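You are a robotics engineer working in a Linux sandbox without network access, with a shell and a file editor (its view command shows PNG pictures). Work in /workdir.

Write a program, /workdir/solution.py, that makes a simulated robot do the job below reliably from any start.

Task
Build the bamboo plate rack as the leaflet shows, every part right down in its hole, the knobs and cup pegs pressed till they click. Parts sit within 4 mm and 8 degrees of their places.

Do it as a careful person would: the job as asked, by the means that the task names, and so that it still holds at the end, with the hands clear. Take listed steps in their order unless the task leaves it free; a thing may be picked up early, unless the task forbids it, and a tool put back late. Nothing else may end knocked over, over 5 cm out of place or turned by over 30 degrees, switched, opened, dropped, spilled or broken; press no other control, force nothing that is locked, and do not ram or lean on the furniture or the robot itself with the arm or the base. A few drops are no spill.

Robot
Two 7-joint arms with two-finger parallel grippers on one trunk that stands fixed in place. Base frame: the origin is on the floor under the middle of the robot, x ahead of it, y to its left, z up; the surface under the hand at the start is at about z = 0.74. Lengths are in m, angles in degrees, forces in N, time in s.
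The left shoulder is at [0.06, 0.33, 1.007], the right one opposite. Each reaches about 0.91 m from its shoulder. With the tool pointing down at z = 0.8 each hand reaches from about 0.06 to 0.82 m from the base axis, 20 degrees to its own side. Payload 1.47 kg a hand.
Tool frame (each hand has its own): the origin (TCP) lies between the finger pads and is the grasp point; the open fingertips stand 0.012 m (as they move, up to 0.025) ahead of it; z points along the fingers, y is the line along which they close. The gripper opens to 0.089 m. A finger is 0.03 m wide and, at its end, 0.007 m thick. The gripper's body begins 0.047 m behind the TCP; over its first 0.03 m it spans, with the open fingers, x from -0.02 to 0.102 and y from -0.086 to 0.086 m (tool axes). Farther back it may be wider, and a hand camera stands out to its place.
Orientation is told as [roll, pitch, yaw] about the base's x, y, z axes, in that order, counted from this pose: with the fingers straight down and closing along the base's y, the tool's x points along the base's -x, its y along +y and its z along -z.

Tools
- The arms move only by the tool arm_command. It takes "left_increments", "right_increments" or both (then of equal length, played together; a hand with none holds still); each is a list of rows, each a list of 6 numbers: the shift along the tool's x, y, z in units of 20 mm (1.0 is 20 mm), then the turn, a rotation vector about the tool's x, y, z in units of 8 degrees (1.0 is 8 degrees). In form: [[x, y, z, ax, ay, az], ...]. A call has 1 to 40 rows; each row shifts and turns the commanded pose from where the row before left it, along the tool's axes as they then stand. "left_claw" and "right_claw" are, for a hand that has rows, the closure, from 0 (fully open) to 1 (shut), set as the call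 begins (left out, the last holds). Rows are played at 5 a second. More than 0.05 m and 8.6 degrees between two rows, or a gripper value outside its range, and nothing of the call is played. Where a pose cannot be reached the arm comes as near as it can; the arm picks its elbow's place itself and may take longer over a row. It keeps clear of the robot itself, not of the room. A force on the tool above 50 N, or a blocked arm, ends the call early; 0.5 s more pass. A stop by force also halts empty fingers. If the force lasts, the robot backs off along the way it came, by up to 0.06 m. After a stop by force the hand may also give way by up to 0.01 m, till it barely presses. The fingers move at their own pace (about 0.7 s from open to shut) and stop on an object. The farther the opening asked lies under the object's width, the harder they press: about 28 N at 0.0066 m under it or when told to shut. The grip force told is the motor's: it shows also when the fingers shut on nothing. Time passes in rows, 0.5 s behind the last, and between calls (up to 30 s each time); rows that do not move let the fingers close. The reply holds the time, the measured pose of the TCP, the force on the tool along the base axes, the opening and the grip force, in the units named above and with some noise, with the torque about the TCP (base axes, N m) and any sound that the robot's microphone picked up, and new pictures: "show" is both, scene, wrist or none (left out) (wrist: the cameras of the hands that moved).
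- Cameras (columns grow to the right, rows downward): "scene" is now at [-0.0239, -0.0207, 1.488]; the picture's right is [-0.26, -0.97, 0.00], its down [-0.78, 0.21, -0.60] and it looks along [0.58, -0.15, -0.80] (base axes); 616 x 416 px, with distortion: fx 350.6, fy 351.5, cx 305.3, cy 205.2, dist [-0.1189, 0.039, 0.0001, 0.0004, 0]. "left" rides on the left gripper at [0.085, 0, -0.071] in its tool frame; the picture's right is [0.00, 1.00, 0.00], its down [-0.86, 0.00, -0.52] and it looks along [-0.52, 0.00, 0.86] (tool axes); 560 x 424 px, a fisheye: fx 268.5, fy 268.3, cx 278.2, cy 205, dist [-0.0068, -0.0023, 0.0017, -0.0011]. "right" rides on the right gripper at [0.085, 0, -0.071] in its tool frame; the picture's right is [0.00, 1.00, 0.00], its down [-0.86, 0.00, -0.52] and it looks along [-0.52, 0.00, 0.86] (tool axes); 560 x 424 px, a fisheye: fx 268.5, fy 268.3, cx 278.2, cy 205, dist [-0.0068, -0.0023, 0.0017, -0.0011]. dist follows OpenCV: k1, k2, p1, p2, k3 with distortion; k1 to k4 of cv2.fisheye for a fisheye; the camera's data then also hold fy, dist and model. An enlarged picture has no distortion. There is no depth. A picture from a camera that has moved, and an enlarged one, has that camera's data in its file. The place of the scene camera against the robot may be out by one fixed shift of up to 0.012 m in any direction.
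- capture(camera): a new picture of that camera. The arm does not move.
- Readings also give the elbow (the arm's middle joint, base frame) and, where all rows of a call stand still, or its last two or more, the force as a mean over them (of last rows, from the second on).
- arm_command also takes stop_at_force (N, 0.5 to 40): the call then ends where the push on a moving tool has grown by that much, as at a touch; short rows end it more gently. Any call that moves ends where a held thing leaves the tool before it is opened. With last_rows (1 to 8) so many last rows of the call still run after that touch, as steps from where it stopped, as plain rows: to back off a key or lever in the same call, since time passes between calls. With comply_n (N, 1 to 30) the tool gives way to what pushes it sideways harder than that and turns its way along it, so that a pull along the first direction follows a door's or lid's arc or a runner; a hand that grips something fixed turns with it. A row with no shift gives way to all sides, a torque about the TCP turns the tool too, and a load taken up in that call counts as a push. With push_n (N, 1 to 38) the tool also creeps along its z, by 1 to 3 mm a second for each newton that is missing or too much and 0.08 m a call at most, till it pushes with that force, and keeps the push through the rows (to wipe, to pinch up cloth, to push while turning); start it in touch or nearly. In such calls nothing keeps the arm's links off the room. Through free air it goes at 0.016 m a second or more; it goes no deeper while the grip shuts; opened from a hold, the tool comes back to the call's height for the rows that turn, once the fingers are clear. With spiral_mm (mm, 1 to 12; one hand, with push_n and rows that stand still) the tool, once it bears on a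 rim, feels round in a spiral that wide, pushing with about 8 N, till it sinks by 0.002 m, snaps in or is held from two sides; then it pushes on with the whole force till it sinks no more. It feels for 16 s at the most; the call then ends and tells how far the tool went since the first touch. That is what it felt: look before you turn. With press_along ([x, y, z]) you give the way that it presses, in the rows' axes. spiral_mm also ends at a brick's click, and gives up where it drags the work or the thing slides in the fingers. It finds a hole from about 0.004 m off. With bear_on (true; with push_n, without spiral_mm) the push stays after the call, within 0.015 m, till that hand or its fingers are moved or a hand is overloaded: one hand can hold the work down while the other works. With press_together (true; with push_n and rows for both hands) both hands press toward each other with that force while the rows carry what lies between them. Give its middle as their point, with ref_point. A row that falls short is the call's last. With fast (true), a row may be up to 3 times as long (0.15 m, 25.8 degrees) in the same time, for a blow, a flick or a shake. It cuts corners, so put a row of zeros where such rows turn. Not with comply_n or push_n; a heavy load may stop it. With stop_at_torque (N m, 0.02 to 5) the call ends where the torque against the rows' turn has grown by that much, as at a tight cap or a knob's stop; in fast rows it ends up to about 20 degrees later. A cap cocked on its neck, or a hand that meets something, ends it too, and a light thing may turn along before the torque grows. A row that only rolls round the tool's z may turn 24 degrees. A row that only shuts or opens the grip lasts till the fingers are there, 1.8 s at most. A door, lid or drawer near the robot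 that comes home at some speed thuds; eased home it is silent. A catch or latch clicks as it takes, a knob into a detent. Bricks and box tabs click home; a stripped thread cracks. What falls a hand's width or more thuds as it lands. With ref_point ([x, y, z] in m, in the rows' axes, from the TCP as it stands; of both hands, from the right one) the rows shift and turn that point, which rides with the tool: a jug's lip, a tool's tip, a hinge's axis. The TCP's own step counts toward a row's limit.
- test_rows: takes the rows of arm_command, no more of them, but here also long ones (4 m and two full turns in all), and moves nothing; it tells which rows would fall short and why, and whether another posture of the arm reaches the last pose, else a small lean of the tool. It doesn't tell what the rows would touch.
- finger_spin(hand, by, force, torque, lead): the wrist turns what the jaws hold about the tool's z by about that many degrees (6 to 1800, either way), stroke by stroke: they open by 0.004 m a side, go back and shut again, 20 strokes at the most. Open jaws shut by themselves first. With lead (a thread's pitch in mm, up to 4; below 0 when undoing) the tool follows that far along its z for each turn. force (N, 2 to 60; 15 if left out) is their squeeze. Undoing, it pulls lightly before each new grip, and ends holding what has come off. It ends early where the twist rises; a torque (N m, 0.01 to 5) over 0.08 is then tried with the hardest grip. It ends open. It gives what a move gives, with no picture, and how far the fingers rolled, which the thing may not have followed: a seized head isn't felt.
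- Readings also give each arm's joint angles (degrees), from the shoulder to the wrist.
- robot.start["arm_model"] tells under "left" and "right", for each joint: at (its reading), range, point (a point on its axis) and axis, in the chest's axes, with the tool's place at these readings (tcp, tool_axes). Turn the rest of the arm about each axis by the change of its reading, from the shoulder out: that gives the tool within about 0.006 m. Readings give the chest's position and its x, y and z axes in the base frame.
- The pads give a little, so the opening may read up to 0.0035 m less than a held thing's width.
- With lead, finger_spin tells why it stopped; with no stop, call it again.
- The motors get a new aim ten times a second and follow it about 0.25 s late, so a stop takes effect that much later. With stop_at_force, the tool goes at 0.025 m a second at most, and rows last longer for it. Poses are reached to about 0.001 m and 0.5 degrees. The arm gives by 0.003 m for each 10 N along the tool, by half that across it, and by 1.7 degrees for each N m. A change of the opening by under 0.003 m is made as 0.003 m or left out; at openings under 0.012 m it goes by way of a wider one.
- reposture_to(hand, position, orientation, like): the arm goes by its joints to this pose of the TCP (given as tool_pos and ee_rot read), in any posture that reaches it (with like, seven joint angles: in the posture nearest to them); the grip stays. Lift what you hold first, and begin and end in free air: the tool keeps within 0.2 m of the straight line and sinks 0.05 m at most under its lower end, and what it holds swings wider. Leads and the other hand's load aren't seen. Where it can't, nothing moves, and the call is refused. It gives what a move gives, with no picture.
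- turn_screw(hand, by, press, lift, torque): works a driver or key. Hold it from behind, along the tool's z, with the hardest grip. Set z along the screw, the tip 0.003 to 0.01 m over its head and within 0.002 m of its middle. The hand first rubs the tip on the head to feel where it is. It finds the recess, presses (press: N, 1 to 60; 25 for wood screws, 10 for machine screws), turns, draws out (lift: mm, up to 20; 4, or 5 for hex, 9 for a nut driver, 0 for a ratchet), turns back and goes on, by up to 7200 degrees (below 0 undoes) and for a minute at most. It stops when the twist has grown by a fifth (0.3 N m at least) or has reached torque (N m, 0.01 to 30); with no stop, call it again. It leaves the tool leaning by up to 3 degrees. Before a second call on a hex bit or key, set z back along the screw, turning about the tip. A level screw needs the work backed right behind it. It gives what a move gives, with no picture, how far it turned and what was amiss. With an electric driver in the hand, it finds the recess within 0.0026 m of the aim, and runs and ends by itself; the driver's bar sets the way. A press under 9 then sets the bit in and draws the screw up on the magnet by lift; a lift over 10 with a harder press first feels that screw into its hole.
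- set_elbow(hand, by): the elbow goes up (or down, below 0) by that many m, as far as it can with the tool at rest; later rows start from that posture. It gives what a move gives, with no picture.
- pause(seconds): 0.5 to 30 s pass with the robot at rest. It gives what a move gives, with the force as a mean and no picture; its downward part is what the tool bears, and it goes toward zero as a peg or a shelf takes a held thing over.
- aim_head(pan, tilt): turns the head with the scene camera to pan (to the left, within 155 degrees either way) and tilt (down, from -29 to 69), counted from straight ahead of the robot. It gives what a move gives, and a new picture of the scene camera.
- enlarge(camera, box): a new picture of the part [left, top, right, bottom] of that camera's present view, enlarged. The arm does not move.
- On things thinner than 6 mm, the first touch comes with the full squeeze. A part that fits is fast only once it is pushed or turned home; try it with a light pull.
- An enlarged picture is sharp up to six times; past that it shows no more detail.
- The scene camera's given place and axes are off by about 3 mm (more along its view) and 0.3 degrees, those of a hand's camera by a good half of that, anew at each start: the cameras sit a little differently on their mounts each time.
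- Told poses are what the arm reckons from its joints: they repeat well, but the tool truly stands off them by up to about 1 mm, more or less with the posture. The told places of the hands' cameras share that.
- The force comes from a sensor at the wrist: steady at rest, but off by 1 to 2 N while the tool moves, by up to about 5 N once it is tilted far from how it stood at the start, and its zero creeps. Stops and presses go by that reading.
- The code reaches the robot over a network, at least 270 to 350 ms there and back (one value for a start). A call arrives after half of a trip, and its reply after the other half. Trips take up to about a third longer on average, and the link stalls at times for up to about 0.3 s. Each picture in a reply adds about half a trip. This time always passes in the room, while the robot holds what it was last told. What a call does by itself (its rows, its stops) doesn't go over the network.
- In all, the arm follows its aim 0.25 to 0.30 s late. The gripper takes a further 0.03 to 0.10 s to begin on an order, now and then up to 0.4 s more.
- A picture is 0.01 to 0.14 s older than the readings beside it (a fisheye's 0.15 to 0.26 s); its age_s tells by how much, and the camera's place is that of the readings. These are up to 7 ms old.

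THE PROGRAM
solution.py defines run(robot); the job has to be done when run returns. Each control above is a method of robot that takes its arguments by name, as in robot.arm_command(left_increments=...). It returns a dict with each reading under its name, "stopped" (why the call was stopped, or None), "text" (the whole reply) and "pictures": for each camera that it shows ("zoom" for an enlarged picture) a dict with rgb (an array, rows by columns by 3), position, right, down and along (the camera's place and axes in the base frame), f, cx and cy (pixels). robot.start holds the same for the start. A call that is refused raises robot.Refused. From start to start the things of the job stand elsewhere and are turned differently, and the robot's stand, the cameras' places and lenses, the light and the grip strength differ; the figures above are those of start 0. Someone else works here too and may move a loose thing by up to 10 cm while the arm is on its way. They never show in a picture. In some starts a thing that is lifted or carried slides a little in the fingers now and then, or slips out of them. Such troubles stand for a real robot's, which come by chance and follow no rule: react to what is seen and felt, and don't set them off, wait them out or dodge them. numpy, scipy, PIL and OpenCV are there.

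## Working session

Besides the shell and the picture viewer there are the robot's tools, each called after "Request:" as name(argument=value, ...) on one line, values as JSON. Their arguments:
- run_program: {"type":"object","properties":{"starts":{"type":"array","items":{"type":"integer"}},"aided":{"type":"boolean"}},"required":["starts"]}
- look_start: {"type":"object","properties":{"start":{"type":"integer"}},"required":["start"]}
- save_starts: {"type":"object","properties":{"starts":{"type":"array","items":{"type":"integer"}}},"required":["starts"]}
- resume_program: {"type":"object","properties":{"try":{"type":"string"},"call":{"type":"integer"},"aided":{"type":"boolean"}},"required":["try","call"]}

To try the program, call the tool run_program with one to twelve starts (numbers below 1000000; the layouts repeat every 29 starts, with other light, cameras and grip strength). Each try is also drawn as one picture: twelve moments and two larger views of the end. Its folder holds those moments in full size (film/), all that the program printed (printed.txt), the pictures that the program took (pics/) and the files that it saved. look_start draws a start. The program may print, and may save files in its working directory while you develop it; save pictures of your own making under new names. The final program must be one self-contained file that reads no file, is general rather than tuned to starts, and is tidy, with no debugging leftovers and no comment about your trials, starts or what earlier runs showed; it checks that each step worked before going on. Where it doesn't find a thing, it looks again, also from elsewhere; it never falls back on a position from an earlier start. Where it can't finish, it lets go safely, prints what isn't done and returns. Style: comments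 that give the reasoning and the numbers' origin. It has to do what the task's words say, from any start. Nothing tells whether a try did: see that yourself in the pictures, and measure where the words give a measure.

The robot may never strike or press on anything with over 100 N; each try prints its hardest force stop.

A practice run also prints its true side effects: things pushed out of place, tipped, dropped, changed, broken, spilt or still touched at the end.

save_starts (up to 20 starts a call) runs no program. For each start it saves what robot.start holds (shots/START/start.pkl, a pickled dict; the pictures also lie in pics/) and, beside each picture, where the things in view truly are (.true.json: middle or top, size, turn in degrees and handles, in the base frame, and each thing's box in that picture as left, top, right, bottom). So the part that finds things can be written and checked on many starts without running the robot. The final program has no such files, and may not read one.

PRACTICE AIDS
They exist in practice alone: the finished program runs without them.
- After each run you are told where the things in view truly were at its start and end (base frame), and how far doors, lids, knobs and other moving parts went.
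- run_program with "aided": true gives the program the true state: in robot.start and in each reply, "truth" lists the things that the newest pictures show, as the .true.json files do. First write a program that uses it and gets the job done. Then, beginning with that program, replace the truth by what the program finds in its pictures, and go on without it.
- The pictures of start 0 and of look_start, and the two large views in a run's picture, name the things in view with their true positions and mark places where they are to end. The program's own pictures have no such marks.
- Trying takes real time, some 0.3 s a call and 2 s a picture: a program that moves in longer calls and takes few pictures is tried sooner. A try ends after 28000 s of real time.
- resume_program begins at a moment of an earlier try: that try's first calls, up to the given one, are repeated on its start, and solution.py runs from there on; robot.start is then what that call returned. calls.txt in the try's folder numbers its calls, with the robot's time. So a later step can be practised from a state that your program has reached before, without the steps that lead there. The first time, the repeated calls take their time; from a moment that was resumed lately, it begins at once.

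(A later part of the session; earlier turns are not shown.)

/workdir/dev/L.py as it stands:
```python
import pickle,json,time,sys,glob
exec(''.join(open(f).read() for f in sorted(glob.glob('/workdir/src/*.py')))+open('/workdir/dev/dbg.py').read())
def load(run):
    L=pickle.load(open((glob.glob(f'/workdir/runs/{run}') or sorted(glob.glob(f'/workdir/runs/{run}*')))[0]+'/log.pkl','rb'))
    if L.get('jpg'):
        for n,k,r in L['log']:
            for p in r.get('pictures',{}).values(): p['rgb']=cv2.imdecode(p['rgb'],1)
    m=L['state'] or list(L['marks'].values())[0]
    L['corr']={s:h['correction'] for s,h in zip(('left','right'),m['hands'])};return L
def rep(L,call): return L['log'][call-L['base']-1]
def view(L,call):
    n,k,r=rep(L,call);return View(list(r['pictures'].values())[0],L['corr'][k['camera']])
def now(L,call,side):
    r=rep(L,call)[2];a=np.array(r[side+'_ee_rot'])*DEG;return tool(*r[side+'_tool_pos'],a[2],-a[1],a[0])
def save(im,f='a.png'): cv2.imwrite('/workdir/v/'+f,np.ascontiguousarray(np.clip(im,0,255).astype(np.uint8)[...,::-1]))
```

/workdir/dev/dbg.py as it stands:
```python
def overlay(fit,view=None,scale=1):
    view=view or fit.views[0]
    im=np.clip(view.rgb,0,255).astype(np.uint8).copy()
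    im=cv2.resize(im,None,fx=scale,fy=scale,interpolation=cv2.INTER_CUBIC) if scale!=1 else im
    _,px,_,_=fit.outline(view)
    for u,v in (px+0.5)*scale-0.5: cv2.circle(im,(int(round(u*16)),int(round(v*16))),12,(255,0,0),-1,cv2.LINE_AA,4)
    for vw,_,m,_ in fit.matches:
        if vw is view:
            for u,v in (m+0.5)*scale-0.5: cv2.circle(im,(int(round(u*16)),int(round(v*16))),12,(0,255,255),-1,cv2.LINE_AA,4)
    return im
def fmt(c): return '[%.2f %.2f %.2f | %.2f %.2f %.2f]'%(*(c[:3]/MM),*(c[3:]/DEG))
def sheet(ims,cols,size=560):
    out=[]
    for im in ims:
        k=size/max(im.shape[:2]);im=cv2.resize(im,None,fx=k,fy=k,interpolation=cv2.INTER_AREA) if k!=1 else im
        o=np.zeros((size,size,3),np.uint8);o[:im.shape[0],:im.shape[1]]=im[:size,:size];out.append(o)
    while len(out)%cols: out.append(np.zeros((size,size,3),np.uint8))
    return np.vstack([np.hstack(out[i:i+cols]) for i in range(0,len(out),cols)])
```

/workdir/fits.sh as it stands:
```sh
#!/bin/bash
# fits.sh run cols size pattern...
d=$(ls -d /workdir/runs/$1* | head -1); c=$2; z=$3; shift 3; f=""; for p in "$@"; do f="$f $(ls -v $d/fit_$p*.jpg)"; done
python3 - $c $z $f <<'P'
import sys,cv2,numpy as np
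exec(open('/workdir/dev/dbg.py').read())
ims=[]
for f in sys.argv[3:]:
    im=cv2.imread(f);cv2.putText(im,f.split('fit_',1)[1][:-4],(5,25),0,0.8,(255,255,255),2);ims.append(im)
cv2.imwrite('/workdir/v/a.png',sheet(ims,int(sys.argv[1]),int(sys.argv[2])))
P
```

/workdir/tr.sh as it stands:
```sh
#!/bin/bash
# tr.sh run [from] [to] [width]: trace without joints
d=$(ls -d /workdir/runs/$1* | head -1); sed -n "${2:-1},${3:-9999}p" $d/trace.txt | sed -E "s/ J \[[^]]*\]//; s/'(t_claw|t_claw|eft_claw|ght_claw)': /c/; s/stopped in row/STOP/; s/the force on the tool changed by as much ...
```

```bash
cd /workdir; ./tr.sh 020_start7 280 340 230
```

```text
==== step 7 cup peg call 220
221 t=425.9 r n=1 [0.6647,-0.0093,1.0022] [0.0,-7.1,56.7] F [-0.1,-0.6,-0.5] w 0.0236 0.0 c0.73 
222 t=428.1 r n=0 [0.6032,-0.2214,1.0028] [-0.1,-15.1,50.1] F [0.0,-0.5,-0.4] w 0.0236 0.1  
223 t=430.4 r n=7 [0.6027,-0.221,0.8649] [0.0,-15.0,50.1] F [0.0,-0.4,-0.6] w 0.0316 0.0 c0.64 
224 enlarge camera: right,box: [216,118,346,248] 
    fit_224_37_sight wood [-0.40 0.43 0.10 | 0.02 0.10 0.00] sup 0.98 sw -0.01 n=216
225 t=432.0 r n=1 [0.6033,-0.22,0.8571] [0.0,-15.0,50.1] F [0.1,-0.3,-0.6] w 0.0316 0.0 c0.64 
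226 t=435.4 r n=13 [0.603,-0.221,0.7965] [0.0,-15.0,50.1] F [0.2,-0.5,-0.6] w 0.0316 0.0 at_force: 5,c0.64 
227 t=437.3 r n=3 [0.603,-0.2209,0.7968] [0.0,-15.0,50.1] F [0.0,-0.6,-0.5] w 0.0143 27.7 c1.0 
228 t=439.1 r n=5 [0.6026,-0.2206,0.8222] [-0.1,-15.0,50.1] F [0.3,-0.6,-0.7] w 0.0143 28.1 c1.0 
229 t=441.9 r n=6 [0.6026,-0.2208,1.0008] [0.0,-14.9,50.1] F [-0.1,-0.4,-1.0] w 0.0143 27.9 c1.0 
230 t=444.0 r n=0 [0.5458,-0.0919,1.0153] [0.4,-15.2,60.5] F [0.2,-0.2,-0.8] w 0.0143 27.8  
      miss [1.12 -1.54 -0.09 | 0.05 0.11 0.19]
231 t=447.0 r n=0 [0.6672,0.0509,1.0014] [-0.1,-15.0,71.8] F [-0.1,-0.6,-0.7] w 0.0143 28.2  
232 t=448.5 r n=3 [0.6671,0.0511,0.974] [-0.1,-15.0,71.8] F [0.0,-0.3,-0.2] w 0.0143 27.7 c1.0 
233 enlarge camera: right,box: [130,69,430,369] 
234 t=450.4 r n=3 [0.667,0.051,0.9495] [-0.1,-15.0,71.8] F [0.0,-0.4,-0.7] w 0.0143 27.7 c1.0 
235 enlarge camera: right,box: [130,76,430,376] 
    fit_235_38_hand6 wood [-0.62 0.07 -1.31 | 0.08 -3.61 -0.01] sup 0.46 sw 0.04 n=49
      held change [-0.6  0.1  4.8] plain sup 0.52
    fit_235_39_aim_at_seat hole [-0.45 -0.49 0.01 | 0.02 0.00 0.20] sup 0.99 sw -0.19 n=66
236 t=452.8 r n=2 [0.6668,0.0497,0.9432] [0.2,-11.1,71.8] F [0.3,-0.3,-0.6] w 0.0143 28.0 c1.0 
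237 t=456.2 r n=18 [0.6675,0.0497,0.9314] [-0.3,-11.5,71.8] F [0.1,-0.7,0.2] w 0.0143 27.7 at_force: 9,c1.0 STOP 13 (right hand): 
238 t=457.6 r n=3 [0.6663,0.0491,0.9314] [0.1,-11.6,71.8] F [-0.1,-0.3,2.9] w 0.0143 27.6 c1.0 
239 t=459.1 r n=3 [0.6662,0.0495,0.9314] [-0.1,-11.7,71.8] F [0.2,-0.7,4.9] w 0.0143 28.3 c1.0 
240 t=460.6 r n=3 [0.6664,0.0492,0.9313] [-0.2,-11.5,71.8] F [0.1,-0.2,7.9] w 0.0143 27.9 c1.0 
241 t=462.0 r n=3 [0.6663,0.0493,0.9313] [0.2,-11.3,71.7] F [0.3,-0.1,10.0] w 0.0143 27.9 c1.0 
242 t=463.4 r n=3 [0.6667,0.049,0.9312] [0.0,-11.6,71.8] F [0.4,-0.1,12.5] w 0.0143 28.0 c1.0 
243 t=464.9 r n=3 [0.6663,0.0488,0.9306] [0.0,-11.7,72.3] F [0.4,0.0,14.1] w 0.0139 28.2 c1.0 
244 t=466.3 r n=3 [0.6667,0.0493,0.9301] [-0.2,-11.4,71.8] F [0.2,-0.4,16.0] w 0.0139 27.5 c1.0 
245 t=467.8 r n=3 [0.667,0.0494,0.93] [0.0,-11.6,71.8] F [0.4,-0.7,17.9] w 0.0139 27.5 c1.0 
246 t=469.2 r n=3 [0.666,0.0493,0.9291] [-0.1,-11.8,71.8] F [1.0,0.2,19.8] w 0.0139 28.0 c1.0 
247 t=470.7 r n=3 [0.6641,0.0484,0.9175] [0.6,-11.0,71.8] F [0.2,0.5,10.5] w 0.0139 27.8 c1.0 
248 t=472.3 r n=4 [0.6668,0.0498,0.9177] [-0.1,-11.2,71.9] F [-0.2,-1.1,0.5] w 0.0139 28.4 c1.0 
249 enlarge camera: right,box: [191,191,373,373] 
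    fit_249_40_hand1 wood [-0.61 0.00 -4.16 | 0.04 -0.47 -0.00] sup 0.82 sw 0.06 n=9
      held change [ -0.5   0.  -13.1] plain sup 0.14
250 t=474.8 r n=3 [0.667,0.05,0.9169] [-0.1,-11.3,71.9] F [0.1,-0.5,-0.6] w 0.0236 0.0 c0.73 
251 t=477.4 r n=9 [0.6676,0.0517,0.9887] [0.2,-10.7,71.9] F [0.0,-0.9,-0.5] w 0.0236 0.1 c0.73 
252 enlarge camera: right,box: [225,130,335,240] 
    fit_252_41_stands wood [2.13 0.06 1.15 | -1.49 -1.95 -0.00] sup 0.19 sw -0.09 n=47
253 t=480.3 r n=0 [0.6693,0.0539,1.0081] [0.1,-21.9,56.8] F [0.0,-0.7,-0.6] w 0.0236 0.1  
254 t=481.9 r n=3 [0.6694,0.054,1.0086] [0.1,-21.9,56.9] F [0.2,-0.5,-0.7] w 0.0 21.9 c1.0 
255 t=483.4 r n=3 [0.6694,0.054,1.0086] [0.1,-21.9,56.9] F [0.1,-0.5,-0.7] w 0.0 22.7 c1.0 
256 t=488.4 r n=21 [0.6698,0.0546,0.9687] [0.1,-21.9,56.8] F [0.1,-0.3,-0.3] w 0.0 22.8 at_force: 4,c1.0 
257 t=490.3 r n=5 [0.6698,0.0547,0.9975] [0.1,-21.9,56.8] F [0.1,-0.6,-0.8] w 0.0 22.5 c1.0 
!!!! TROUBLE the cup peg isnt right down
258 capture camera: scene 
259 t=498.7 r n=0 [0.3595,-0.4401,1.0795] [0.2,-0.1,-50.1] F [0.4,-0.7,-0.9] w 0.0 22.5  
260 t=500.1 r n=3 [0.3597,-0.44,1.0796] [0.1,-0.1,-50.1] F [0.3,-0.7,-0.7] w 0.0 22.7 c1.0 
261 t=506.5 l n=0 [0.6672,0.0507,0.9875] [0.0,-7.9,-78.2] F [0.4,-0.3,0.3] w 0.0 22.4  
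262 t=508.1 l n=3 [0.6673,0.0508,0.9876] [0.0,-7.9,-78.2] F [0.3,-0.2,0.3] w 0.0319 0.1 c0.64 
263 enlarge camera: left,box: [215,130,345,260] 
    fit_263_42_sight wood [-8.96 -12.21 0.04 | 0.01 -0.04 0.00] sup 0.26 sw -0.03 n=41
!!!! TROUBLE the cup peg isnt where it was
264 capture camera: scene 
!!!! TROUBLE the cup peg has fallen
265 capture camera: scene 
266 t=515.9 l n=0 [0.3596,0.4397,1.0803] [-0.3,-0.1,50.1] F [0.1,0.0,0.1] w 0.0319 0.0  
267 t=517.4 l n=3 [0.3598,0.4397,1.0803] [-0.2,0.0,50.1] F [0.2,0.0,0.1] w 0.0319 0.0 c0.64 
268 t=518.8 r n=3 [0.3597,-0.44,1.0796] [0.1,-0.1,-50.1] F [-0.1,-0.5,-0.6] w 0.0 22.5 c1.0 
```

```bash
cd /workdir; ./tr.sh 020_start15 247 349 230; python3 dev/slides.py 020 2.5
```

```text
==== step 6 cup peg call 194
195 t=395.4 r n=1 [0.5709,-0.072,1.002] [-0.1,-7.7,53.8] F [0.3,0.1,0.3] w 0.0236 0.0 c0.73 
196 t=397.0 r n=0 [0.4992,-0.2126,1.0017] [-0.3,-8.0,70.1] F [0.4,0.3,0.2] w 0.0236 0.0  
197 t=399.3 r n=7 [0.4995,-0.2124,0.8637] [-0.2,-7.9,70.1] F [0.5,0.0,0.3] w 0.0316 0.0 c0.64 
198 enlarge camera: right,box: [218,133,342,257] 
    fit_198_33_sight wood [0.64 -3.56 0.14 | -0.08 0.02 0.00] sup 0.96 sw 0.04 n=217
199 t=401.0 r n=1 [0.5003,-0.2162,0.8552] [-0.1,-7.9,70.1] F [0.6,0.3,0.4] w 0.0316 0.0 c0.64 
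200 t=404.6 r n=13 [0.5004,-0.2148,0.7956] [-0.2,-7.9,70.1] F [0.3,0.4,0.4] w 0.0316 0.0 at_force: 5,c0.64 
201 t=406.4 r n=3 [0.5011,-0.2151,0.7956] [-0.2,-7.9,70.1] F [0.5,0.2,0.3] w 0.0139 27.6 c1.0 
202 t=408.3 r n=5 [0.5004,-0.2155,0.8219] [-0.2,-7.9,70.1] F [0.4,0.3,0.3] w 0.0139 28.3 c1.0 
203 t=411.0 r n=6 [0.5001,-0.2158,0.9811] [-0.2,-7.9,70.1] F [0.5,0.0,0.1] w 0.0139 28.0 c1.0 
204 t=412.6 r n=0 [0.432,-0.1199,0.9889] [0.0,-8.0,69.4] F [0.4,0.0,0.6] w 0.0139 27.5  
205 t=414.6 r n=0 [0.578,-0.0095,0.9808] [0.1,-8.0,68.9] F [0.3,0.5,0.5] w 0.0139 27.4  
206 t=416.1 r n=3 [0.5781,-0.0094,0.9731] [0.1,-8.0,68.3] F [0.4,0.1,0.4] w 0.0139 28.0 c1.0 
207 enlarge camera: right,box: [129,78,429,378] 
208 t=418.0 r n=3 [0.5775,-0.0093,0.9477] [0.1,-8.0,68.4] F [0.4,0.3,0.2] w 0.0139 27.8 c1.0 
209 enlarge camera: right,box: [129,83,429,383] 
    fit_209_34_hand1 wood [0.14 -0.31 0.22 | 0.13 0.51 -0.04] sup 0.42 sw 0.15 n=25
      held change [ 0.  -0.3 -8.8] plain sup 0.48
    fit_209_35_aim_at_seat hole [-0.07 -0.25 -0.11 | -0.00 0.00 0.00] sup 1.00 sw -0.28 n=54
210 t=421.1 r n=5 [0.5778,-0.008,0.9294] [0.3,-8.4,68.3] F [0.3,0.1,0.5] w 0.0139 28.0 c1.0 
211 t=423.6 r n=18 [0.5791,-0.0086,0.9237] [-0.1,-8.8,68.4] F [0.3,-0.1,1.2] w 0.0139 27.9 at_force: 9,c1.0 STOP 8 (right hand): 
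212 enlarge camera: right,box: [182,211,380,409] 
    fit_212_36_hand6 wood [-0.37 0.25 -2.41 | -0.15 -0.60 0.03] sup 0.58 sw 0.01 n=18
      held change [-0.3  0.2  3.6] plain sup 0.47
213 t=426.5 r n=5 [0.5778,-0.0078,0.9435] [0.2,-8.4,68.3] F [0.5,1.0,-1.2] w 0.0139 28.3 c1.0 
214 t=428.0 r n=3 [0.5777,-0.0095,0.9684] [0.1,-7.7,68.3] F [0.3,0.2,-1.3] w 0.0139 27.7 c1.0 
215 enlarge camera: right,box: [129,86,429,386] 
216 t=430.0 r n=3 [0.5783,-0.0087,0.9434] [0.1,-7.7,68.3] F [0.4,0.4,0.4] w 0.0139 28.2 c1.0 
217 enlarge camera: right,box: [130,90,430,390] 
    fit_217_37_hand2 wood [0.28 -0.62 1.33 | 0.30 0.83 -0.07] sup 0.47 sw 0.09 n=26
      held change [ 0.  -0.5 -4.7] plain sup 0.52
    fit_217_38_aim_at_seat hole [0.01 1.01 -0.02 | -0.00 0.00 0.00] sup 0.52 sw -0.23 n=28
218 t=432.9 r n=4 [0.5778,-0.0068,0.9299] [0.0,-8.8,68.3] F [0.3,0.2,2.3] w 0.0139 28.3 c1.0 
      miss [-0.80 0.22 -1.59 | 0.32 -0.07 0.17]
219 t=434.9 r n=18 [0.5789,-0.007,0.9301] [0.2,-9.1,68.2] F [0.2,0.5,1.7] w 0.0139 28.0 at_force: 9,c1.0 STOP 6 (right hand): 
220 t=452.4 r n=2 [0.5792,-0.0059,0.93] [0.0,-8.9,67.8] F [0.2,-0.2,8.7] w 0.0139 27.8 push_n: 9,piral_mm: 4.0,ss_along: [0.15173751747233724,-0.0051218929897063415,0.9884075535949407],c1.0 the right tool went since the first touc
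221 t=453.8 r n=10 [0.5789,-0.006,0.9301] [0.3,-8.9,68.3] F [0.3,0.0,1.3] w 0.0139 28.0 at_force: 2,c1.0 STOP 3 (right hand): 
222 enlarge camera: right,box: [181,213,381,413] 
    fit_222_39_hand5 wood [0.78 0.72 3.82 | -0.47 1.65 0.10] sup 0.61 sw 0.08 n=20
      held change [0.4 0.6 6.8] plain sup 0.34
223 t=456.5 r n=4 [0.5773,-0.0059,0.9451] [0.3,-9.0,68.3] F [0.5,0.3,0.3] w 0.0139 28.0 c1.0 
      miss [0.69 1.76 -0.21 | -0.38 -0.10 -0.49]
224 t=458.0 r n=3 [0.5769,-0.0087,0.9705] [0.1,-10.1,69.3] F [0.2,0.4,0.2] w 0.0139 28.3 c1.0 
      miss [0.65 0.95 -0.63 | -0.42 0.28 -0.72]
225 enlarge camera: right,box: [128,80,428,380] 
226 t=459.9 r n=3 [0.5763,-0.0084,0.9447] [0.2,-10.0,69.4] F [0.3,0.3,0.4] w 0.0139 27.8 c1.0 
      miss [0.73 1.62 0.17 | -0.53 0.38 -0.82]
227 t=461.5 r n=3 [0.5784,-0.0085,0.9448] [-0.2,-10.7,68.4] F [0.4,0.4,0.4] w 0.0139 28.5 c1.0 
228 enlarge camera: right,box: [131,86,431,386] 
    fit_228_40_hand0 wood [0.21 0.08 0.15 | -0.09 0.03 0.02] sup 0.45 sw -0.03 n=26
      held change [0.2 0.1 0.2] plain sup 0.45
    fit_228_41_aim_at_seat hole [0.38 0.03 0.15 | -0.00 0.00 0.00] sup 1.00 sw -0.28 n=50
229 t=464.2 r n=3 [0.5787,-0.0084,0.9354] [-0.2,-10.7,68.4] F [0.4,0.6,0.3] w 0.0139 27.6 c1.0 
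230 t=466.8 r n=18 [0.5796,-0.0081,0.9302] [-0.5,-11.1,68.5] F [0.3,0.2,1.4] w 0.0139 27.7 at_force: 9,c1.0 STOP 9 (right hand): 
231 t=484.3 r n=2 [0.5744,-0.0056,0.9299] [-0.7,-11.0,68.4] F [0.8,-0.8,8.1] w 0.0139 27.7 push_n: 9,piral_mm: 5.0,ss_along: [0.18072163793468674,0.004885056247042761,0.9835221531860215],c1.0 the right tool went since the first to
232 t=485.7 r n=10 [0.5737,-0.0058,0.93] [-0.8,-11.0,68.4] F [0.3,-0.3,1.5] w 0.0139 28.1 at_force: 2,c1.0 STOP 3 (right hand): 
233 enlarge camera: right,box: [185,203,377,395] 
    fit_233_42_hand0 wood [-0.11 0.20 -0.05 | -0.07 -0.03 0.03] sup 0.86 sw -0.32 n=38
      held change [-0.1  0.2 -0. ] plain sup 0.86
234 t=488.2 r n=4 [0.5724,-0.0055,0.9449] [-0.3,-10.9,68.4] F [0.4,0.1,0.5] w 0.0139 27.7 c1.0 
      miss [0.70 1.90 0.22 | -0.40 0.10 -0.00]
!!!! TROUBLE the cup peg doesnt go in
235 capture camera: scene 
236 t=490.4 r n=3 [0.5769,-0.0088,0.9702] [0.1,-10.0,68.8] F [0.3,0.2,0.5] w 0.0139 28.2 c1.0 
      miss [1.08 1.50 -0.13 | -0.49 0.38 -0.18]
237 t=491.9 r n=3 [0.5786,-0.0078,0.97] [-0.4,-10.2,68.4] F [0.3,0.3,0.6] w 0.0139 27.6 c1.0 
238 enlarge camera: right,box: [130,79,430,379] 
239 t=493.9 r n=3 [0.5781,-0.0081,0.9449] [-0.4,-10.5,68.4] F [0.4,0.2,0.6] w 0.0139 28.3 c1.0 
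240 enlarge camera: right,box: [130,86,430,386] 
    fit_240_43_hand0 wood [-0.11 0.04 -0.06 | -0.02 -0.04 0.01] sup 0.56 sw -0.12 n=32
      held change [-0.1  0.  -0.1] plain sup 0.56
    fit_240_44_aim_at_seat hole [0.28 -0.38 0.22 | 0.00 0.00 0.00] sup 1.00 sw -0.25 n=51
241 t=496.8 r n=3 [0.5791,-0.0084,0.9349] [-0.4,-10.5,68.4] F [0.3,0.4,0.6] w 0.0139 28.0 c1.0 
242 t=499.5 r n=18 [0.5799,-0.0077,0.93] [-0.7,-10.8,68.5] F [0.1,0.1,1.2] w 0.0139 27.7 at_force: 9,c1.0 STOP 9 (right hand): 
243 enlarge camera: right,box: [186,203,378,395] 
    fit_243_45_hand3 wood [1.21 0.37 6.08 | -0.13 2.81 0.04] sup 0.70 sw 0.09 n=38
      held change [0.6 0.3 3. ] plain sup 0.83
244 t=502.4 r n=5 [0.5794,-0.0079,0.9481] [-0.4,-10.2,68.4] F [0.2,0.4,0.4] w 0.0139 28.4 c1.0 
245 t=503.9 r n=3 [0.5787,-0.008,0.9728] [-0.6,-13.1,68.5] F [0.3,0.4,0.6] w 0.0139 28.0 c1.0 
      miss [-0.84 0.85 0.92 | 0.12 0.05 0.19]
246 t=505.4 r n=3 [0.5798,-0.0092,0.9741] [-0.6,-13.1,68.4] F [0.3,0.3,0.5] w 0.0139 27.9 c1.0 
247 enlarge camera: right,box: [133,72,433,372] 
248 t=507.3 r n=3 [0.5801,-0.0099,0.9489] [-0.5,-13.1,68.4] F [0.2,0.1,0.7] w 0.0139 28.2 c1.0 
      miss [0.13 -1.15 -0.42 | 0.04 0.05 0.29]
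249 enlarge camera: right,box: [134,80,434,380] 
    fit_249_46_hand5 wood [-1.03 -0.45 -2.97 | 0.25 -7.08 -0.05] sup 0.59 sw -0.15 n=41
      held change [-0.6 -0.4  0.4] plain sup 0.12
    fit_249_47_aim_at_seat hole [0.11 0.10 0.04 | -0.02 0.00 -0.00] sup 1.00 sw -0.29 n=62
250 t=510.1 r n=3 [0.58,-0.0091,0.9391] [-0.1,-6.1,68.8] F [0.3,0.3,0.5] w 0.0139 27.8 c1.0 
251 t=513.7 r n=18 [0.5807,-0.0084,0.9235] [-0.4,-6.4,68.8] F [0.2,0.3,1.1] w 0.0139 27.8 at_force: 9,c1.0 STOP 14 (right hand): 
252 t=515.1 r n=3 [0.5785,-0.0094,0.9238] [-0.2,-6.0,68.4] F [0.4,0.8,3.4] w 0.0139 28.5 c1.0 
253 t=516.6 r n=3 [0.5786,-0.0083,0.9235] [-0.3,-6.1,68.4] F [0.4,0.5,6.6] w 0.0139 28.5 c1.0 
254 t=518.1 r n=3 [0.5785,-0.0088,0.9236] [-0.7,-6.3,68.9] F [0.1,0.8,8.7] w 0.0139 28.0 c1.0 
255 t=519.5 r n=3 [0.5788,-0.0088,0.9231] [-0.3,-6.1,68.4] F [0.4,0.9,11.6] w 0.0139 27.7 c1.0 
256 t=521.0 r n=3 [0.5788,-0.0084,0.9223] [-0.5,-6.2,68.4] F [0.3,0.6,13.8] w 0.0139 27.7 c1.0 
257 t=522.5 r n=3 [0.578,-0.0094,0.9185] [-0.2,-6.1,68.9] F [0.3,1.4,12.0] w 0.0139 27.5 c1.0 heard: snap
258 t=524.1 r n=4 [0.5796,-0.0094,0.9187] [-0.1,-6.1,68.9] F [0.0,0.5,1.1] w 0.0139 28.0 c1.0 
259 t=525.8 r n=3 [0.5796,-0.0093,0.9188] [-0.1,-6.1,68.4] F [0.2,0.3,0.6] w 0.0236 0.1 c0.73 
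260 t=528.5 r n=9 [0.5795,-0.0095,0.988] [-0.1,-6.1,68.4] F [0.2,0.3,0.6] w 0.0236 0.1 c0.73 
261 enlarge camera: right,box: [229,144,333,248] 
    fit_261_48_stands wood [-0.43 -0.14 -0.29 | -0.05 -0.02 -0.00] sup 0.74 sw 0.06 n=186
==== step 7 cup peg call 261
   020_start0 hoop 270[0,-1,0] t0 271[-1,-1,-1] t0 272[-1,-1,-4] t1 273[0,0,-3] t1 274[0,-1,-3] t1 276[0,-1,-4] t1 278[1,0,-1] t1 279*[1,1,-2] t2
   020_start0 hoop 375[-1,-1,0] t0 376[0,-1,0] t0 377[0,-1,0] t19 378[0,-2,-3] t1 379[-1,-2,-3] t1 381[-1,-2,-3] t1 383[0,-1,-1] t0 384*[0,0,-1] t0
   020_start0 pot 417[1,0,-1] t0 418[1,0,0] t0 419[2,0,3] t0 420[2,0,3] t0 422[1,-1,3] t0 424[0,0,1] t0 425*[0,-1,0] t0
020_start0 15 holds
   020_start14 hoop 418[-1,-1,0] t0 419[-1,0,0] t0 420[-1,1,-3] t1 421[-1,1,-3] t0 423[-1,1,-3] t0 426[0,1,-1] t11 427[0,1,-1] t11 428[0,1,-1] t12 429[1,1,-1] t12
020_start14 14 holds
   020_start15 cup peg 202[1,0,-1] t0 203[1,-1,0] t0 204[1,0,-1] t0 205[0,0,-1] t0 206[2,0,-1] t0 208[0,0,-1] t0 210[1,0,9] t1 211*[1,0,8] t1 213*[1,0,5] t0
020_start15 15 holds
020_start16 15 holds
020_start17 15 holds
   020_start18 hoop 273[1,-1,0] t0 274[0,0,1] t0 275[0,0,-5] t1 276[0,-1,-5] t1 278[0,-1,-5] t1 280[0,1,0] t1 281*[0,1,-1] t1
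   020_start18 hoop 291[-1,0,0] t0 292[-1,0,0] t0 293[-1,-1,-3] t16 294[-1,-2,-9] t3 295[0,-2,-9] t3 297[0,-2,-8] t3 299[0,0,0] t0 300*[0,1,-1] t1
   020_start18 pot 424[0,0,-1] t0 425[1,0,-1] t0 426[0,-1,8] t1 427[1,0,8] t2 429[1,0,8] t2 431[0,-1,0] t0 432*[0,0,0] t0
020_start18 15 holds
020_start19 15 holds
020_start3 3 holds
   020_start5 hoop 335[1,-1,0] t0 336[1,-2,0] t0 337[1,-1,0] t1 338[0,-1,0] t0 339[0,-2,0] t0 341[0,-1,0] t0 343[0,-3,0] t0 344*[0,-2,-1] t1
   020_start5 hoop 377[-2,2,-7] t1 378[-2,1,-7] t1 379[-1,2,-7] t1 380[-1,2,-7] t1 381[-1,2,-7] t1 383[-1,2,-7] t1 385[0,0,-1] t0 386*[0,1,-2] t1
020_start5 15 holds
   020_start7 cup peg 228[1,0,1] t0 229[1,0,0] t0 230[1,1,1] t0 231[1,0,0] t0 232[1,0,-1] t0 234[1,0,0] t0 236[2,-1,-5] t4 237*[1,0,-5] t4 238*[1,0,-5] t3
020_start7 6 holds
020_start8 15 holds
020_start9 15 holds
```

```bash
cd /workdir; ./fits.sh 020_start15 3 600 209_34 212_36 249_46; cp v/a.png v/b.png; ./fits.sh 020_start7 3 600 235_38 249_40 252_41; python3 -c "
import cv2,numpy as np
cv2.imwrite('/workdir/v/a.png',np.vstack([cv2.imread('/workdir/v/b.png'),cv2.imread('/workdir/v/a.png')]))"
```

```text
(no output)
```

View /workdir/v/a.png

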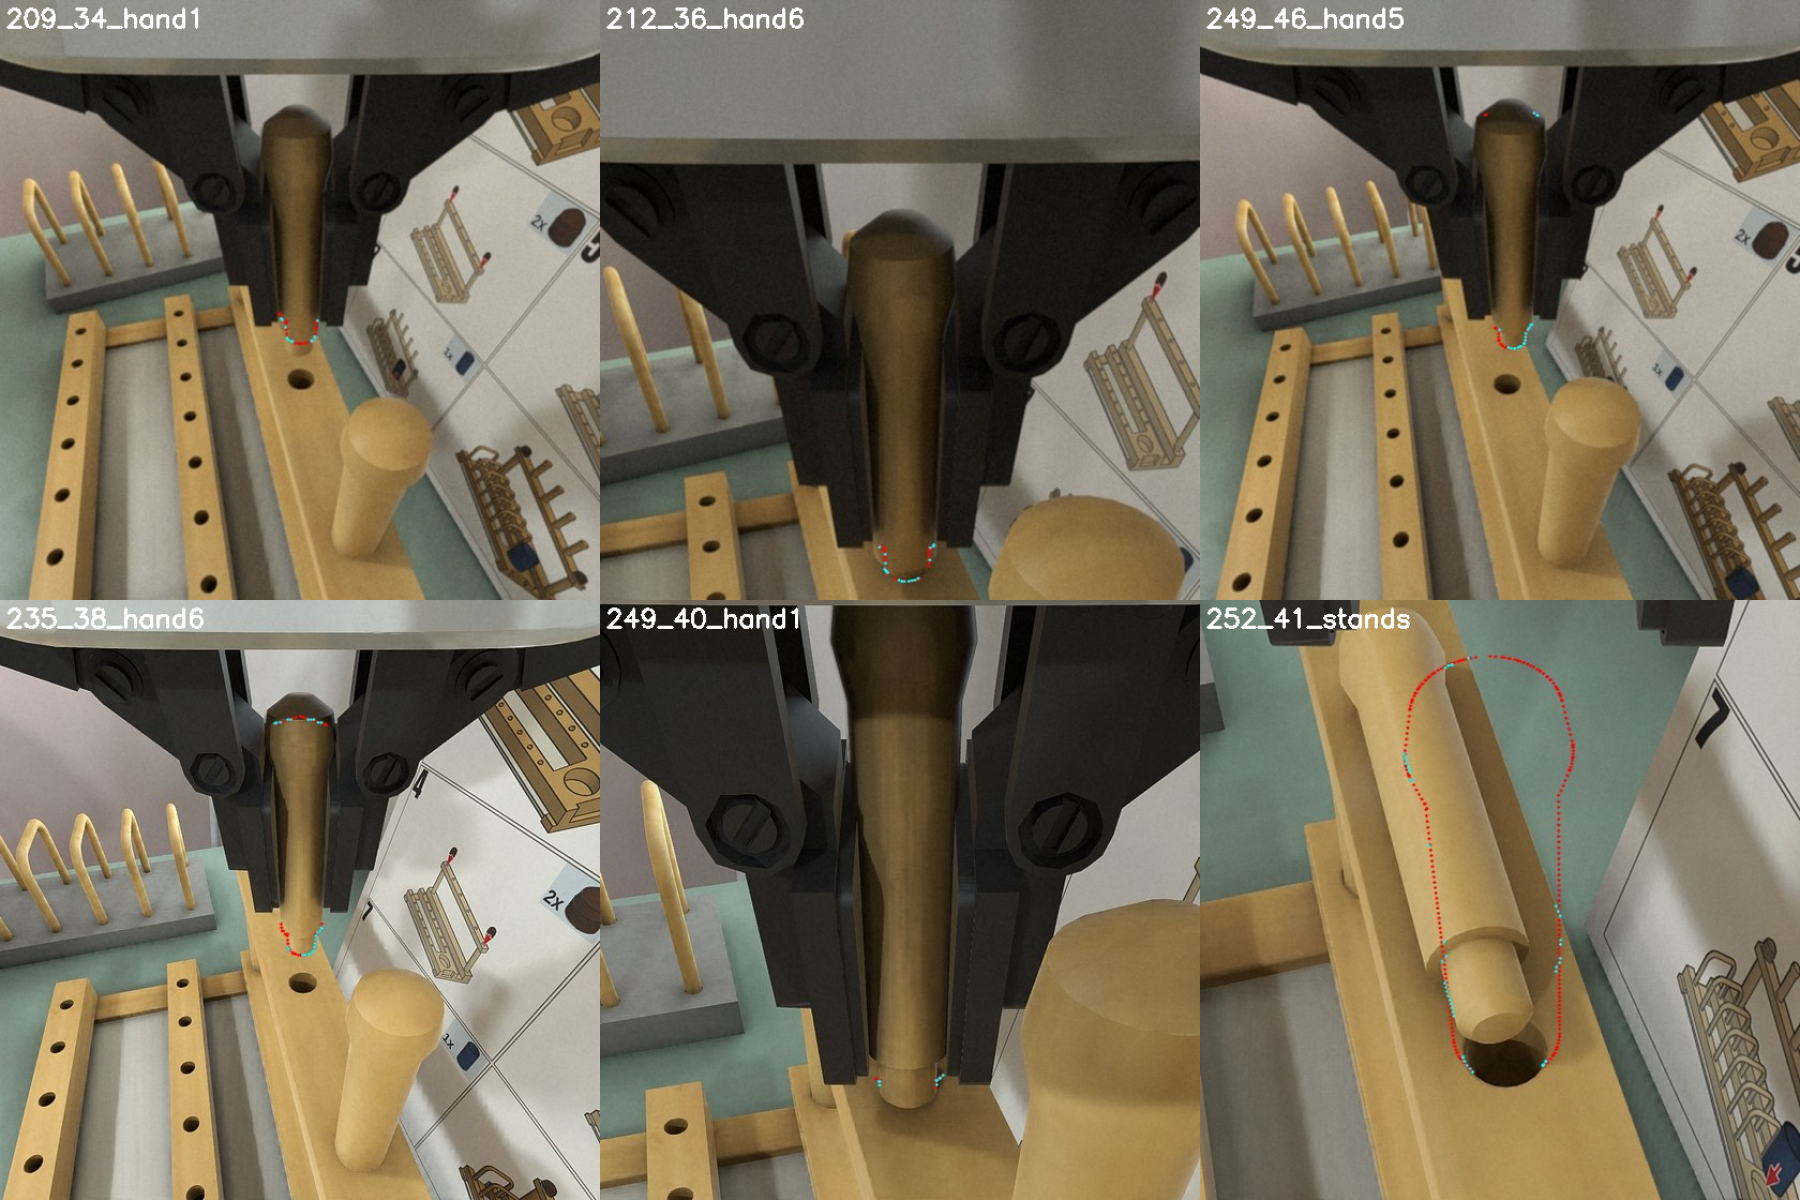

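```bash
cd /workdir; python3 -c "
import pickle,numpy as np
s=pickle.load(open('shots/0/start.pkl','rb'))
for k,v in s['arm_model']['left'].items(): print(k,v)
print(s['arm_model']['right']['range'], s['arm_model']['right']['axis'])
"; grep -n -B7 -A3 "slipped out" runs/020_start3/trace.txt | cut -c1-260 | head -30;  grep -n -B7 -A3 "slipped out" runs/020_start14/trace.txt | cut -c1-260 | head -30; cat dev/inhand.py dev/t20.py; cat dev/dbg.py
```

```text
at [24.58, 6.95, 14.67, 89.85, -1.76, 83.46, -140.56]
range [[-175.0, 175.0], [-116.0, 118.0], [-175.0, 175.0], [-3.0, 181.0], [-175.0, 175.0], [-95.0, 178.0], [-175.0, 175.0]]
point [[0.06, 0.33, 0.0], [0.06, 0.33, 0.0], [0.0922, 0.3153, 0.2908], [0.1326, 0.2822, 0.2847], [0.404, 0.0626, 0.3224], [0.404, 0.0626, 0.3224], [0.4627, 0.0145, 0.2254]]
axis [[0.0, 0.0, -1.0], [0.416, 0.9093, 0.0], [-0.11, 0.0503, -0.9927], [0.6311, 0.7751, -0.0307], [-0.7681, 0.63, 0.1145], [0.6341, 0.7732, -0.0002], [0.0007, -0.0003, 1.0]]
slides [False, False, False, False, False, False, False]
tcp [0.4626, 0.0145, 0.0756]
tool_axes [[-1.0, -0.0014, 0.0007], [-0.0014, 1.0, 0.0003], [-0.0007, 0.0003, -1.0]]
[[-175.0, 175.0], [-116.0, 118.0], [-175.0, 175.0], [-3.0, 181.0], [-175.0, 175.0], [-95.0, 178.0], [-175.0, 175.0]] [[0.0, 0.0, 1.0], [0.8815, 0.4721, 0.0], [-0.1887, 0.3524, 0.9166], [0.3538, 0.8951, -0.2713], [0.9159, -0.3904, -0.0939], [0.3921, 0.9199, 0.0003], [0.0, 0.0003, -1.0]]
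106-83 enlarge {'camera': 'right', 'box': [131, 38, 431, 338]} 
107-    fit_083_15_sight hole [0.47 -1.84 0.23 | 0.01 0.01 0.63] sup 1.00 sw -0.17 n=123
108-84 t=196.5 r n=1 [0.4005, 0.0097, 0.7886] [-0.1, -0.1, 86.0] F [-0.3, 0.5, 0.0] w 0.0435 0.2 {'ght_claw': 0.5} J [44.7, 18.4, 0.3, 126.0, -0.2, 35.5, 139.1] 
109-85 t=198.4 r n=5 [0.4005, 0.0099, 0.7663] [-0.1, 0.0, 86.0] F [-0.5, 0.4, 0.1] w 0.0435 0.1 {'at_force': 5, 'ght_claw': 0.5} J [44.7, 21.4, 0.2, 126.2, -0.2, 32.3, 139.1] 
110-86 t=200.2 r n=3 [0.4005, 0.0099, 0.7667] [-0.1, -0.1, 86.0] F [-0.2, 0.2, 0.1] w 0.026 27.7 {'ght_claw': 1.0} J [44.7, 21.4, 0.2, 126.2, -0.2, 32.4, 139.0] 
111-87 t=201.6 r n=3 [0.4004, 0.0105, 0.7822] [-0.1, -0.1, 86.1] F [-0.3, 0.5, -0.9] w 0.026 27.7 {'ght_claw': 1.0} J [44.8, 19.3, 0.2, 126.1, -0.2, 34.6, 139.1] 
112-88 t=203.4 r n=0 [0.4669, 0.0119, 0.8624] [-0.1, -0.1, 86.0] F [-0.2, 0.5, 0.0] w 0.0 21.2 {} J [41.1, 18.3, -1.2, 111.4, 0.5, 50.1, 133.6] stopped (right hand): the held thing left the tool; the commanded pose is now the measured one
113:!!!! TROUBLE the cup rail has slipped out of the fingers
114-89 capture {'camera': 'scene'} 
115-90 t=210.6 r n=0 [0.3601, -0.4399, 1.0803] [0.2, 0.0, -50.2] F [-0.3, 0.5, 0.2] w 0.0 20.3 {} J [-21.2, -31.0, 0.7, 126.9, 0.5, 83.9, -150.4] 
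116-91 t=212.1 r n=3 [0.36, -0.44, 1.0802] [0.2, 0.0, -50.3] F [-0.6, 0.5, 0.1] w 0.0 20.4 {'ght_claw': 1.0} J [-21.2, -31.0, 0.7, 126.9, 0.5, 83.9, -150.4] 
508-398 t=777.3 l n=1 [0.5925, 0.186, 0.8696] [11.9, 0.1, -93.7] F [0.1, 0.3, 0.1] w 0.0259 0.0 {'eft_claw': 0.71} J [18.2, 14.9, -2.4, 118.7, -3.5, 34.8, 104.8] 
509-399 t=779.2 l n=5 [0.5926, 0.1856, 0.8475] [11.9, 0.2, -93.7] F [0.0, 0.3, 0.2] w 0.0259 0.2 {'at_force': 5, 'eft_claw': 0.71} J [18.2, 17.3, -2.5, 119.7, -3.6, 31.5, 105.0] 
510-400 t=781.3 l n=3 [0.5926, 0.1856, 0.8476] [11.9, 0.1, -93.7] F [0.0, 0.2, 0.2] w 0.0077 25.7 {'eft_claw': 1.0} J [18.2, 17.3, -2.5, 119.7, -3.6, 31.5, 105.0] 
511-401 t=783.4 l n=6 [0.5922, 0.1856, 0.8796] [12.0, 0.1, -93.7] F [0.2, 0.2, 0.1] w 0.0077 26.4 {'eft_claw': 1.0} J [18.3, 14.0, -2.5, 118.3, -3.4, 36.1, 104.7] 
512-402 t=784.6 l n=1 [0.5923, 0.1858, 0.8976] [11.9, 0.1, -93.8] F [0.1, 0.5, 0.4] w 0.0077 25.9 {'eft_claw': 1.0} J [18.3, 12.3, -2.5, 117.1, -3.3, 39.0, 104.5] 
513-403 t=786.7 l n=0 [0.5192, 0.1043, 0.9068] [8.5, 0.7, -139.3] F [0.0, 0.7, 0.1] w 0.0077 25.3 {} J [18.5, 6.5, 6.8, 121.9, 3.0, 43.7, 63.9] 
514-404 t=788.7 l n=0 [0.5452, 0.0312, 0.9181] [10.8, -0.2, -179.1] F [-0.3, 0.3, 0.4] w 0.0 20.8 {} J [29.6, 17.9, -1.3, 103.9, 12.3, 53.7, 22.3] stopped (left hand): the held thing left the tool; the commanded pose is now the measured one
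515:!!!! TROUBLE the hoop has slipped out of the fingers
516-405 capture {'camera': 'scene'} 
517-406 t=793.7 l n=0 [0.46, 0.1451, 1.0797] [0.0, 0.0, 5.0] F [0.3, 0.3, 0.6] w 0.0 20.8 {} J [20.0, -7.4, 4.4, 106.5, 0.6, 80.8, -150.7] 
518-407 t=795.8 l n=3 [0.4597, 0.1454, 1.0797] [0.0, 0.0, 5.1] F [0.4, 0.3, 0.6] w 0.0889 0.1 {'eft_claw': 0.0} J [20.0, -7.5, 4.4, 106.6, 0.6, 80.9, -150.7] 
# collects the in-hand cases of some runs -> dev/cases.pkl
exec(open('/workdir/dev/L.py').read())
NAMES={'post':('rack post',67.5),'cup peg':('cup peg',38),'knob':('post knob',11),'pot':('spoon pot',42.5),'cup rail':('cup rail',8),'hoop':('plate hoop',46.5)}
cases=[]
for d in sorted(glob.glob('/workdir/runs/'+sys.argv[1]+'*')):
    L=pickle.load(open(d+'/log.pkl','rb'));m=list(L['marks'].values())[0]
    log=L['log']
    for i in range(2,len(log)):
        if log[i][0]=='enlarge' and log[i-2][0]=='enlarge' and any(L['held'][i]) and any(L['held'][i-2]):
            side=log[i][1]['camera'];s=side=='right';kind,held=L['held'][i][s]
            h=m['hands'][s];r=log[i-1][2]
            step=max(k for k,v in L['marks'].items() if v['call']<=i)
            a=np.array(r[side+'_ee_rot'])*DEG;T=tool(*r[side+'_tool_pos'],a[2],-a[1],a[0])
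            nm,hh=NAMES[kind];mid=apply(held,[0,0,hh*MM]);err=None
            c=[(np.linalg.norm(apply(inv(T),t['centre'])-mid),k,t) for k,t in enumerate(log[i][2].get('truth') or []) if t['name']==nm]
            if c and min(c)[0]<.02: err=apply(inv(T),min(c)[2]['centre'])
            pics=[]
            for j in (i-2,i):
                p=dict(log[j][2]['pictures']['zoom']);p['rgb']=cv2.imencode('.png',np.asarray(p['rgb'],np.uint8))[1];pics.append(p)
            cases.append(dict(run=d.split('/')[-1],call=i+1,side=side,kind=kind,held=held,mount=h['mount'],corr=h['correction'],now=T,opening=r[side+'_width'],pics=pics,true=err,mid=hh*MM,mark=L['marks'][step]))
pickle.dump(cases,open('/workdir/dev/cases.pkl','wb'));print(len(cases),sum(c['true'] is not None for c in cases))
exec(open('/workdir/dev/L.py').read())
import types
KINDS = {k.name: k for k in (POSTS, PEGS, KNOBS, POTS, RAILS, HOOPS)}
cases=pickle.load(open('/workdir/dev/cases.pkl','rb'))
def setup(c):
    job=Job.__new__(Job);s=c['mark']
    job.things=[Thing.__new__(Thing) for _ in s['things']]
    for t,d in zip(job.things,s['things']):
        t.__dict__.update(d);t.kind=KINDS.get(d['kind']);t.parent=None if d['parent'] is None else job.things[d['parent']]
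        if t.kind:t.balls=t.kind.shape.balls
    part=[t for t in job.things if t.kind is KINDS[c['kind']] and not t.seated][0]
    hand=types.SimpleNamespace(load=part,held=c['held'].copy(),now=c['now'],opening=c['opening'],mount=c['mount'])
    job.hands=[hand]
    views=[View(dict(p,rgb=cv2.imdecode(p['rgb'],1)),c['corr']) for p in c['pics']]
    return job,hand,views
def contrast(f):
    tot=[]
    for view in f.views:
        pts,px,ac,_=f.outline(view)
        if not len(pts): continue
        size=view.pixel_size(f.pose[:3,3]);b=max(1.0,0.2*MM/size)
        at=(px+ac*f.swell/size)[None];im=view.smooth(b)
        o,i=sample(im,at+b*ac),sample(im,at-b*ac)
        s=edge_strength(f.shape.look,o,i,(o+i)/2)[0];tot.append(s/(s+0.08))
    return np.concatenate(tot).mean() if tot else 0
def fits(job,hand,views):
    part,T=hand.load,views[-1].told@inv(hand.mount)
    views=[v.as_from(views[-1],job.hider(hand,part)) for v in views]
    shape,axes=job.outline_of(part.kind),T@pose(z=15*MM);roll=part.kind is HOOPS
    out=[Fit(views,shape,T@hand.held,[0.3*MM]*3+[0.3*DEG]*3,axes=axes)]
    for z in span(-9*MM,9*MM,3*MM):
        out.append(Fit(views,shape,T@pose(z=z)@hand.held,(0.7*MM,0.3*MM,2*MM,(2 if roll else 0.4)*DEG,2*DEG,0.3*DEG),{0:2*MM,2:1.5*MM,4:4*DEG,**({3:4*DEG} if roll else {})},axes=axes))
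    return T,out
if __name__=='__main__':
  for c in cases:
    if c['true'] is None: continue
    e=(c['true']-apply(c['held'],[0,0,c['mid']]))/MM
    if np.abs(e).max()<2.4 and not (len(sys.argv)>1 and c['call']%9==0): continue
    job,hand,views=setup(c);t=time.time();T,fs=fits(job,hand,views)
    print(c['run'][4:],c['call'],c['kind'],'true err',np.round(e,1),'%.1fs'%(time.time()-t))
    print('    '+' '.join('%s s%d c%d'%(str(np.round((apply(inv(T)@f.pose,[0,0,c['mid']])-c['true'])/MM).astype(int).tolist()).replace(' ',''),f.support*100,contrast(f)*100) for f in fs))
def overlay(fit,view=None,scale=1):
    view=view or fit.views[0]
    im=np.clip(view.rgb,0,255).astype(np.uint8).copy()
    im=cv2.resize(im,None,fx=scale,fy=scale,interpolation=cv2.INTER_CUBIC) if scale!=1 else im
    _,px,_,_=fit.outline(view)
    for u,v in (px+0.5)*scale-0.5: cv2.circle(im,(int(round(u*16)),int(round(v*16))),12,(255,0,0),-1,cv2.LINE_AA,4)
    for vw,_,m,_ in fit.matches:
        if vw is view:
            for u,v in (m+0.5)*scale-0.5: cv2.circle(im,(int(round(u*16)),int(round(v*16))),12,(0,255,255),-1,cv2.LINE_AA,4)
    return im
def fmt(c): return '[%.2f %.2f %.2f | %.2f %.2f %.2f]'%(*(c[:3]/MM),*(c[3:]/DEG))
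def sheet(ims,cols,size=560):
    out=[]
    for im in ims:
        k=size/max(im.shape[:2]);im=cv2.resize(im,None,fx=k,fy=k,interpolation=cv2.INTER_AREA) if k!=1 else im
        o=np.zeros((size,size,3),np.uint8);o[:im.shape[0],:im.shape[1]]=im[:size,:size];out.append(o)
    while len(out)%cols: out.append(np.zeros((size,size,3),np.uint8))
    return np.vstack([np.hstack(out[i:i+cols]) for i in range(0,len(out),cols)])
```

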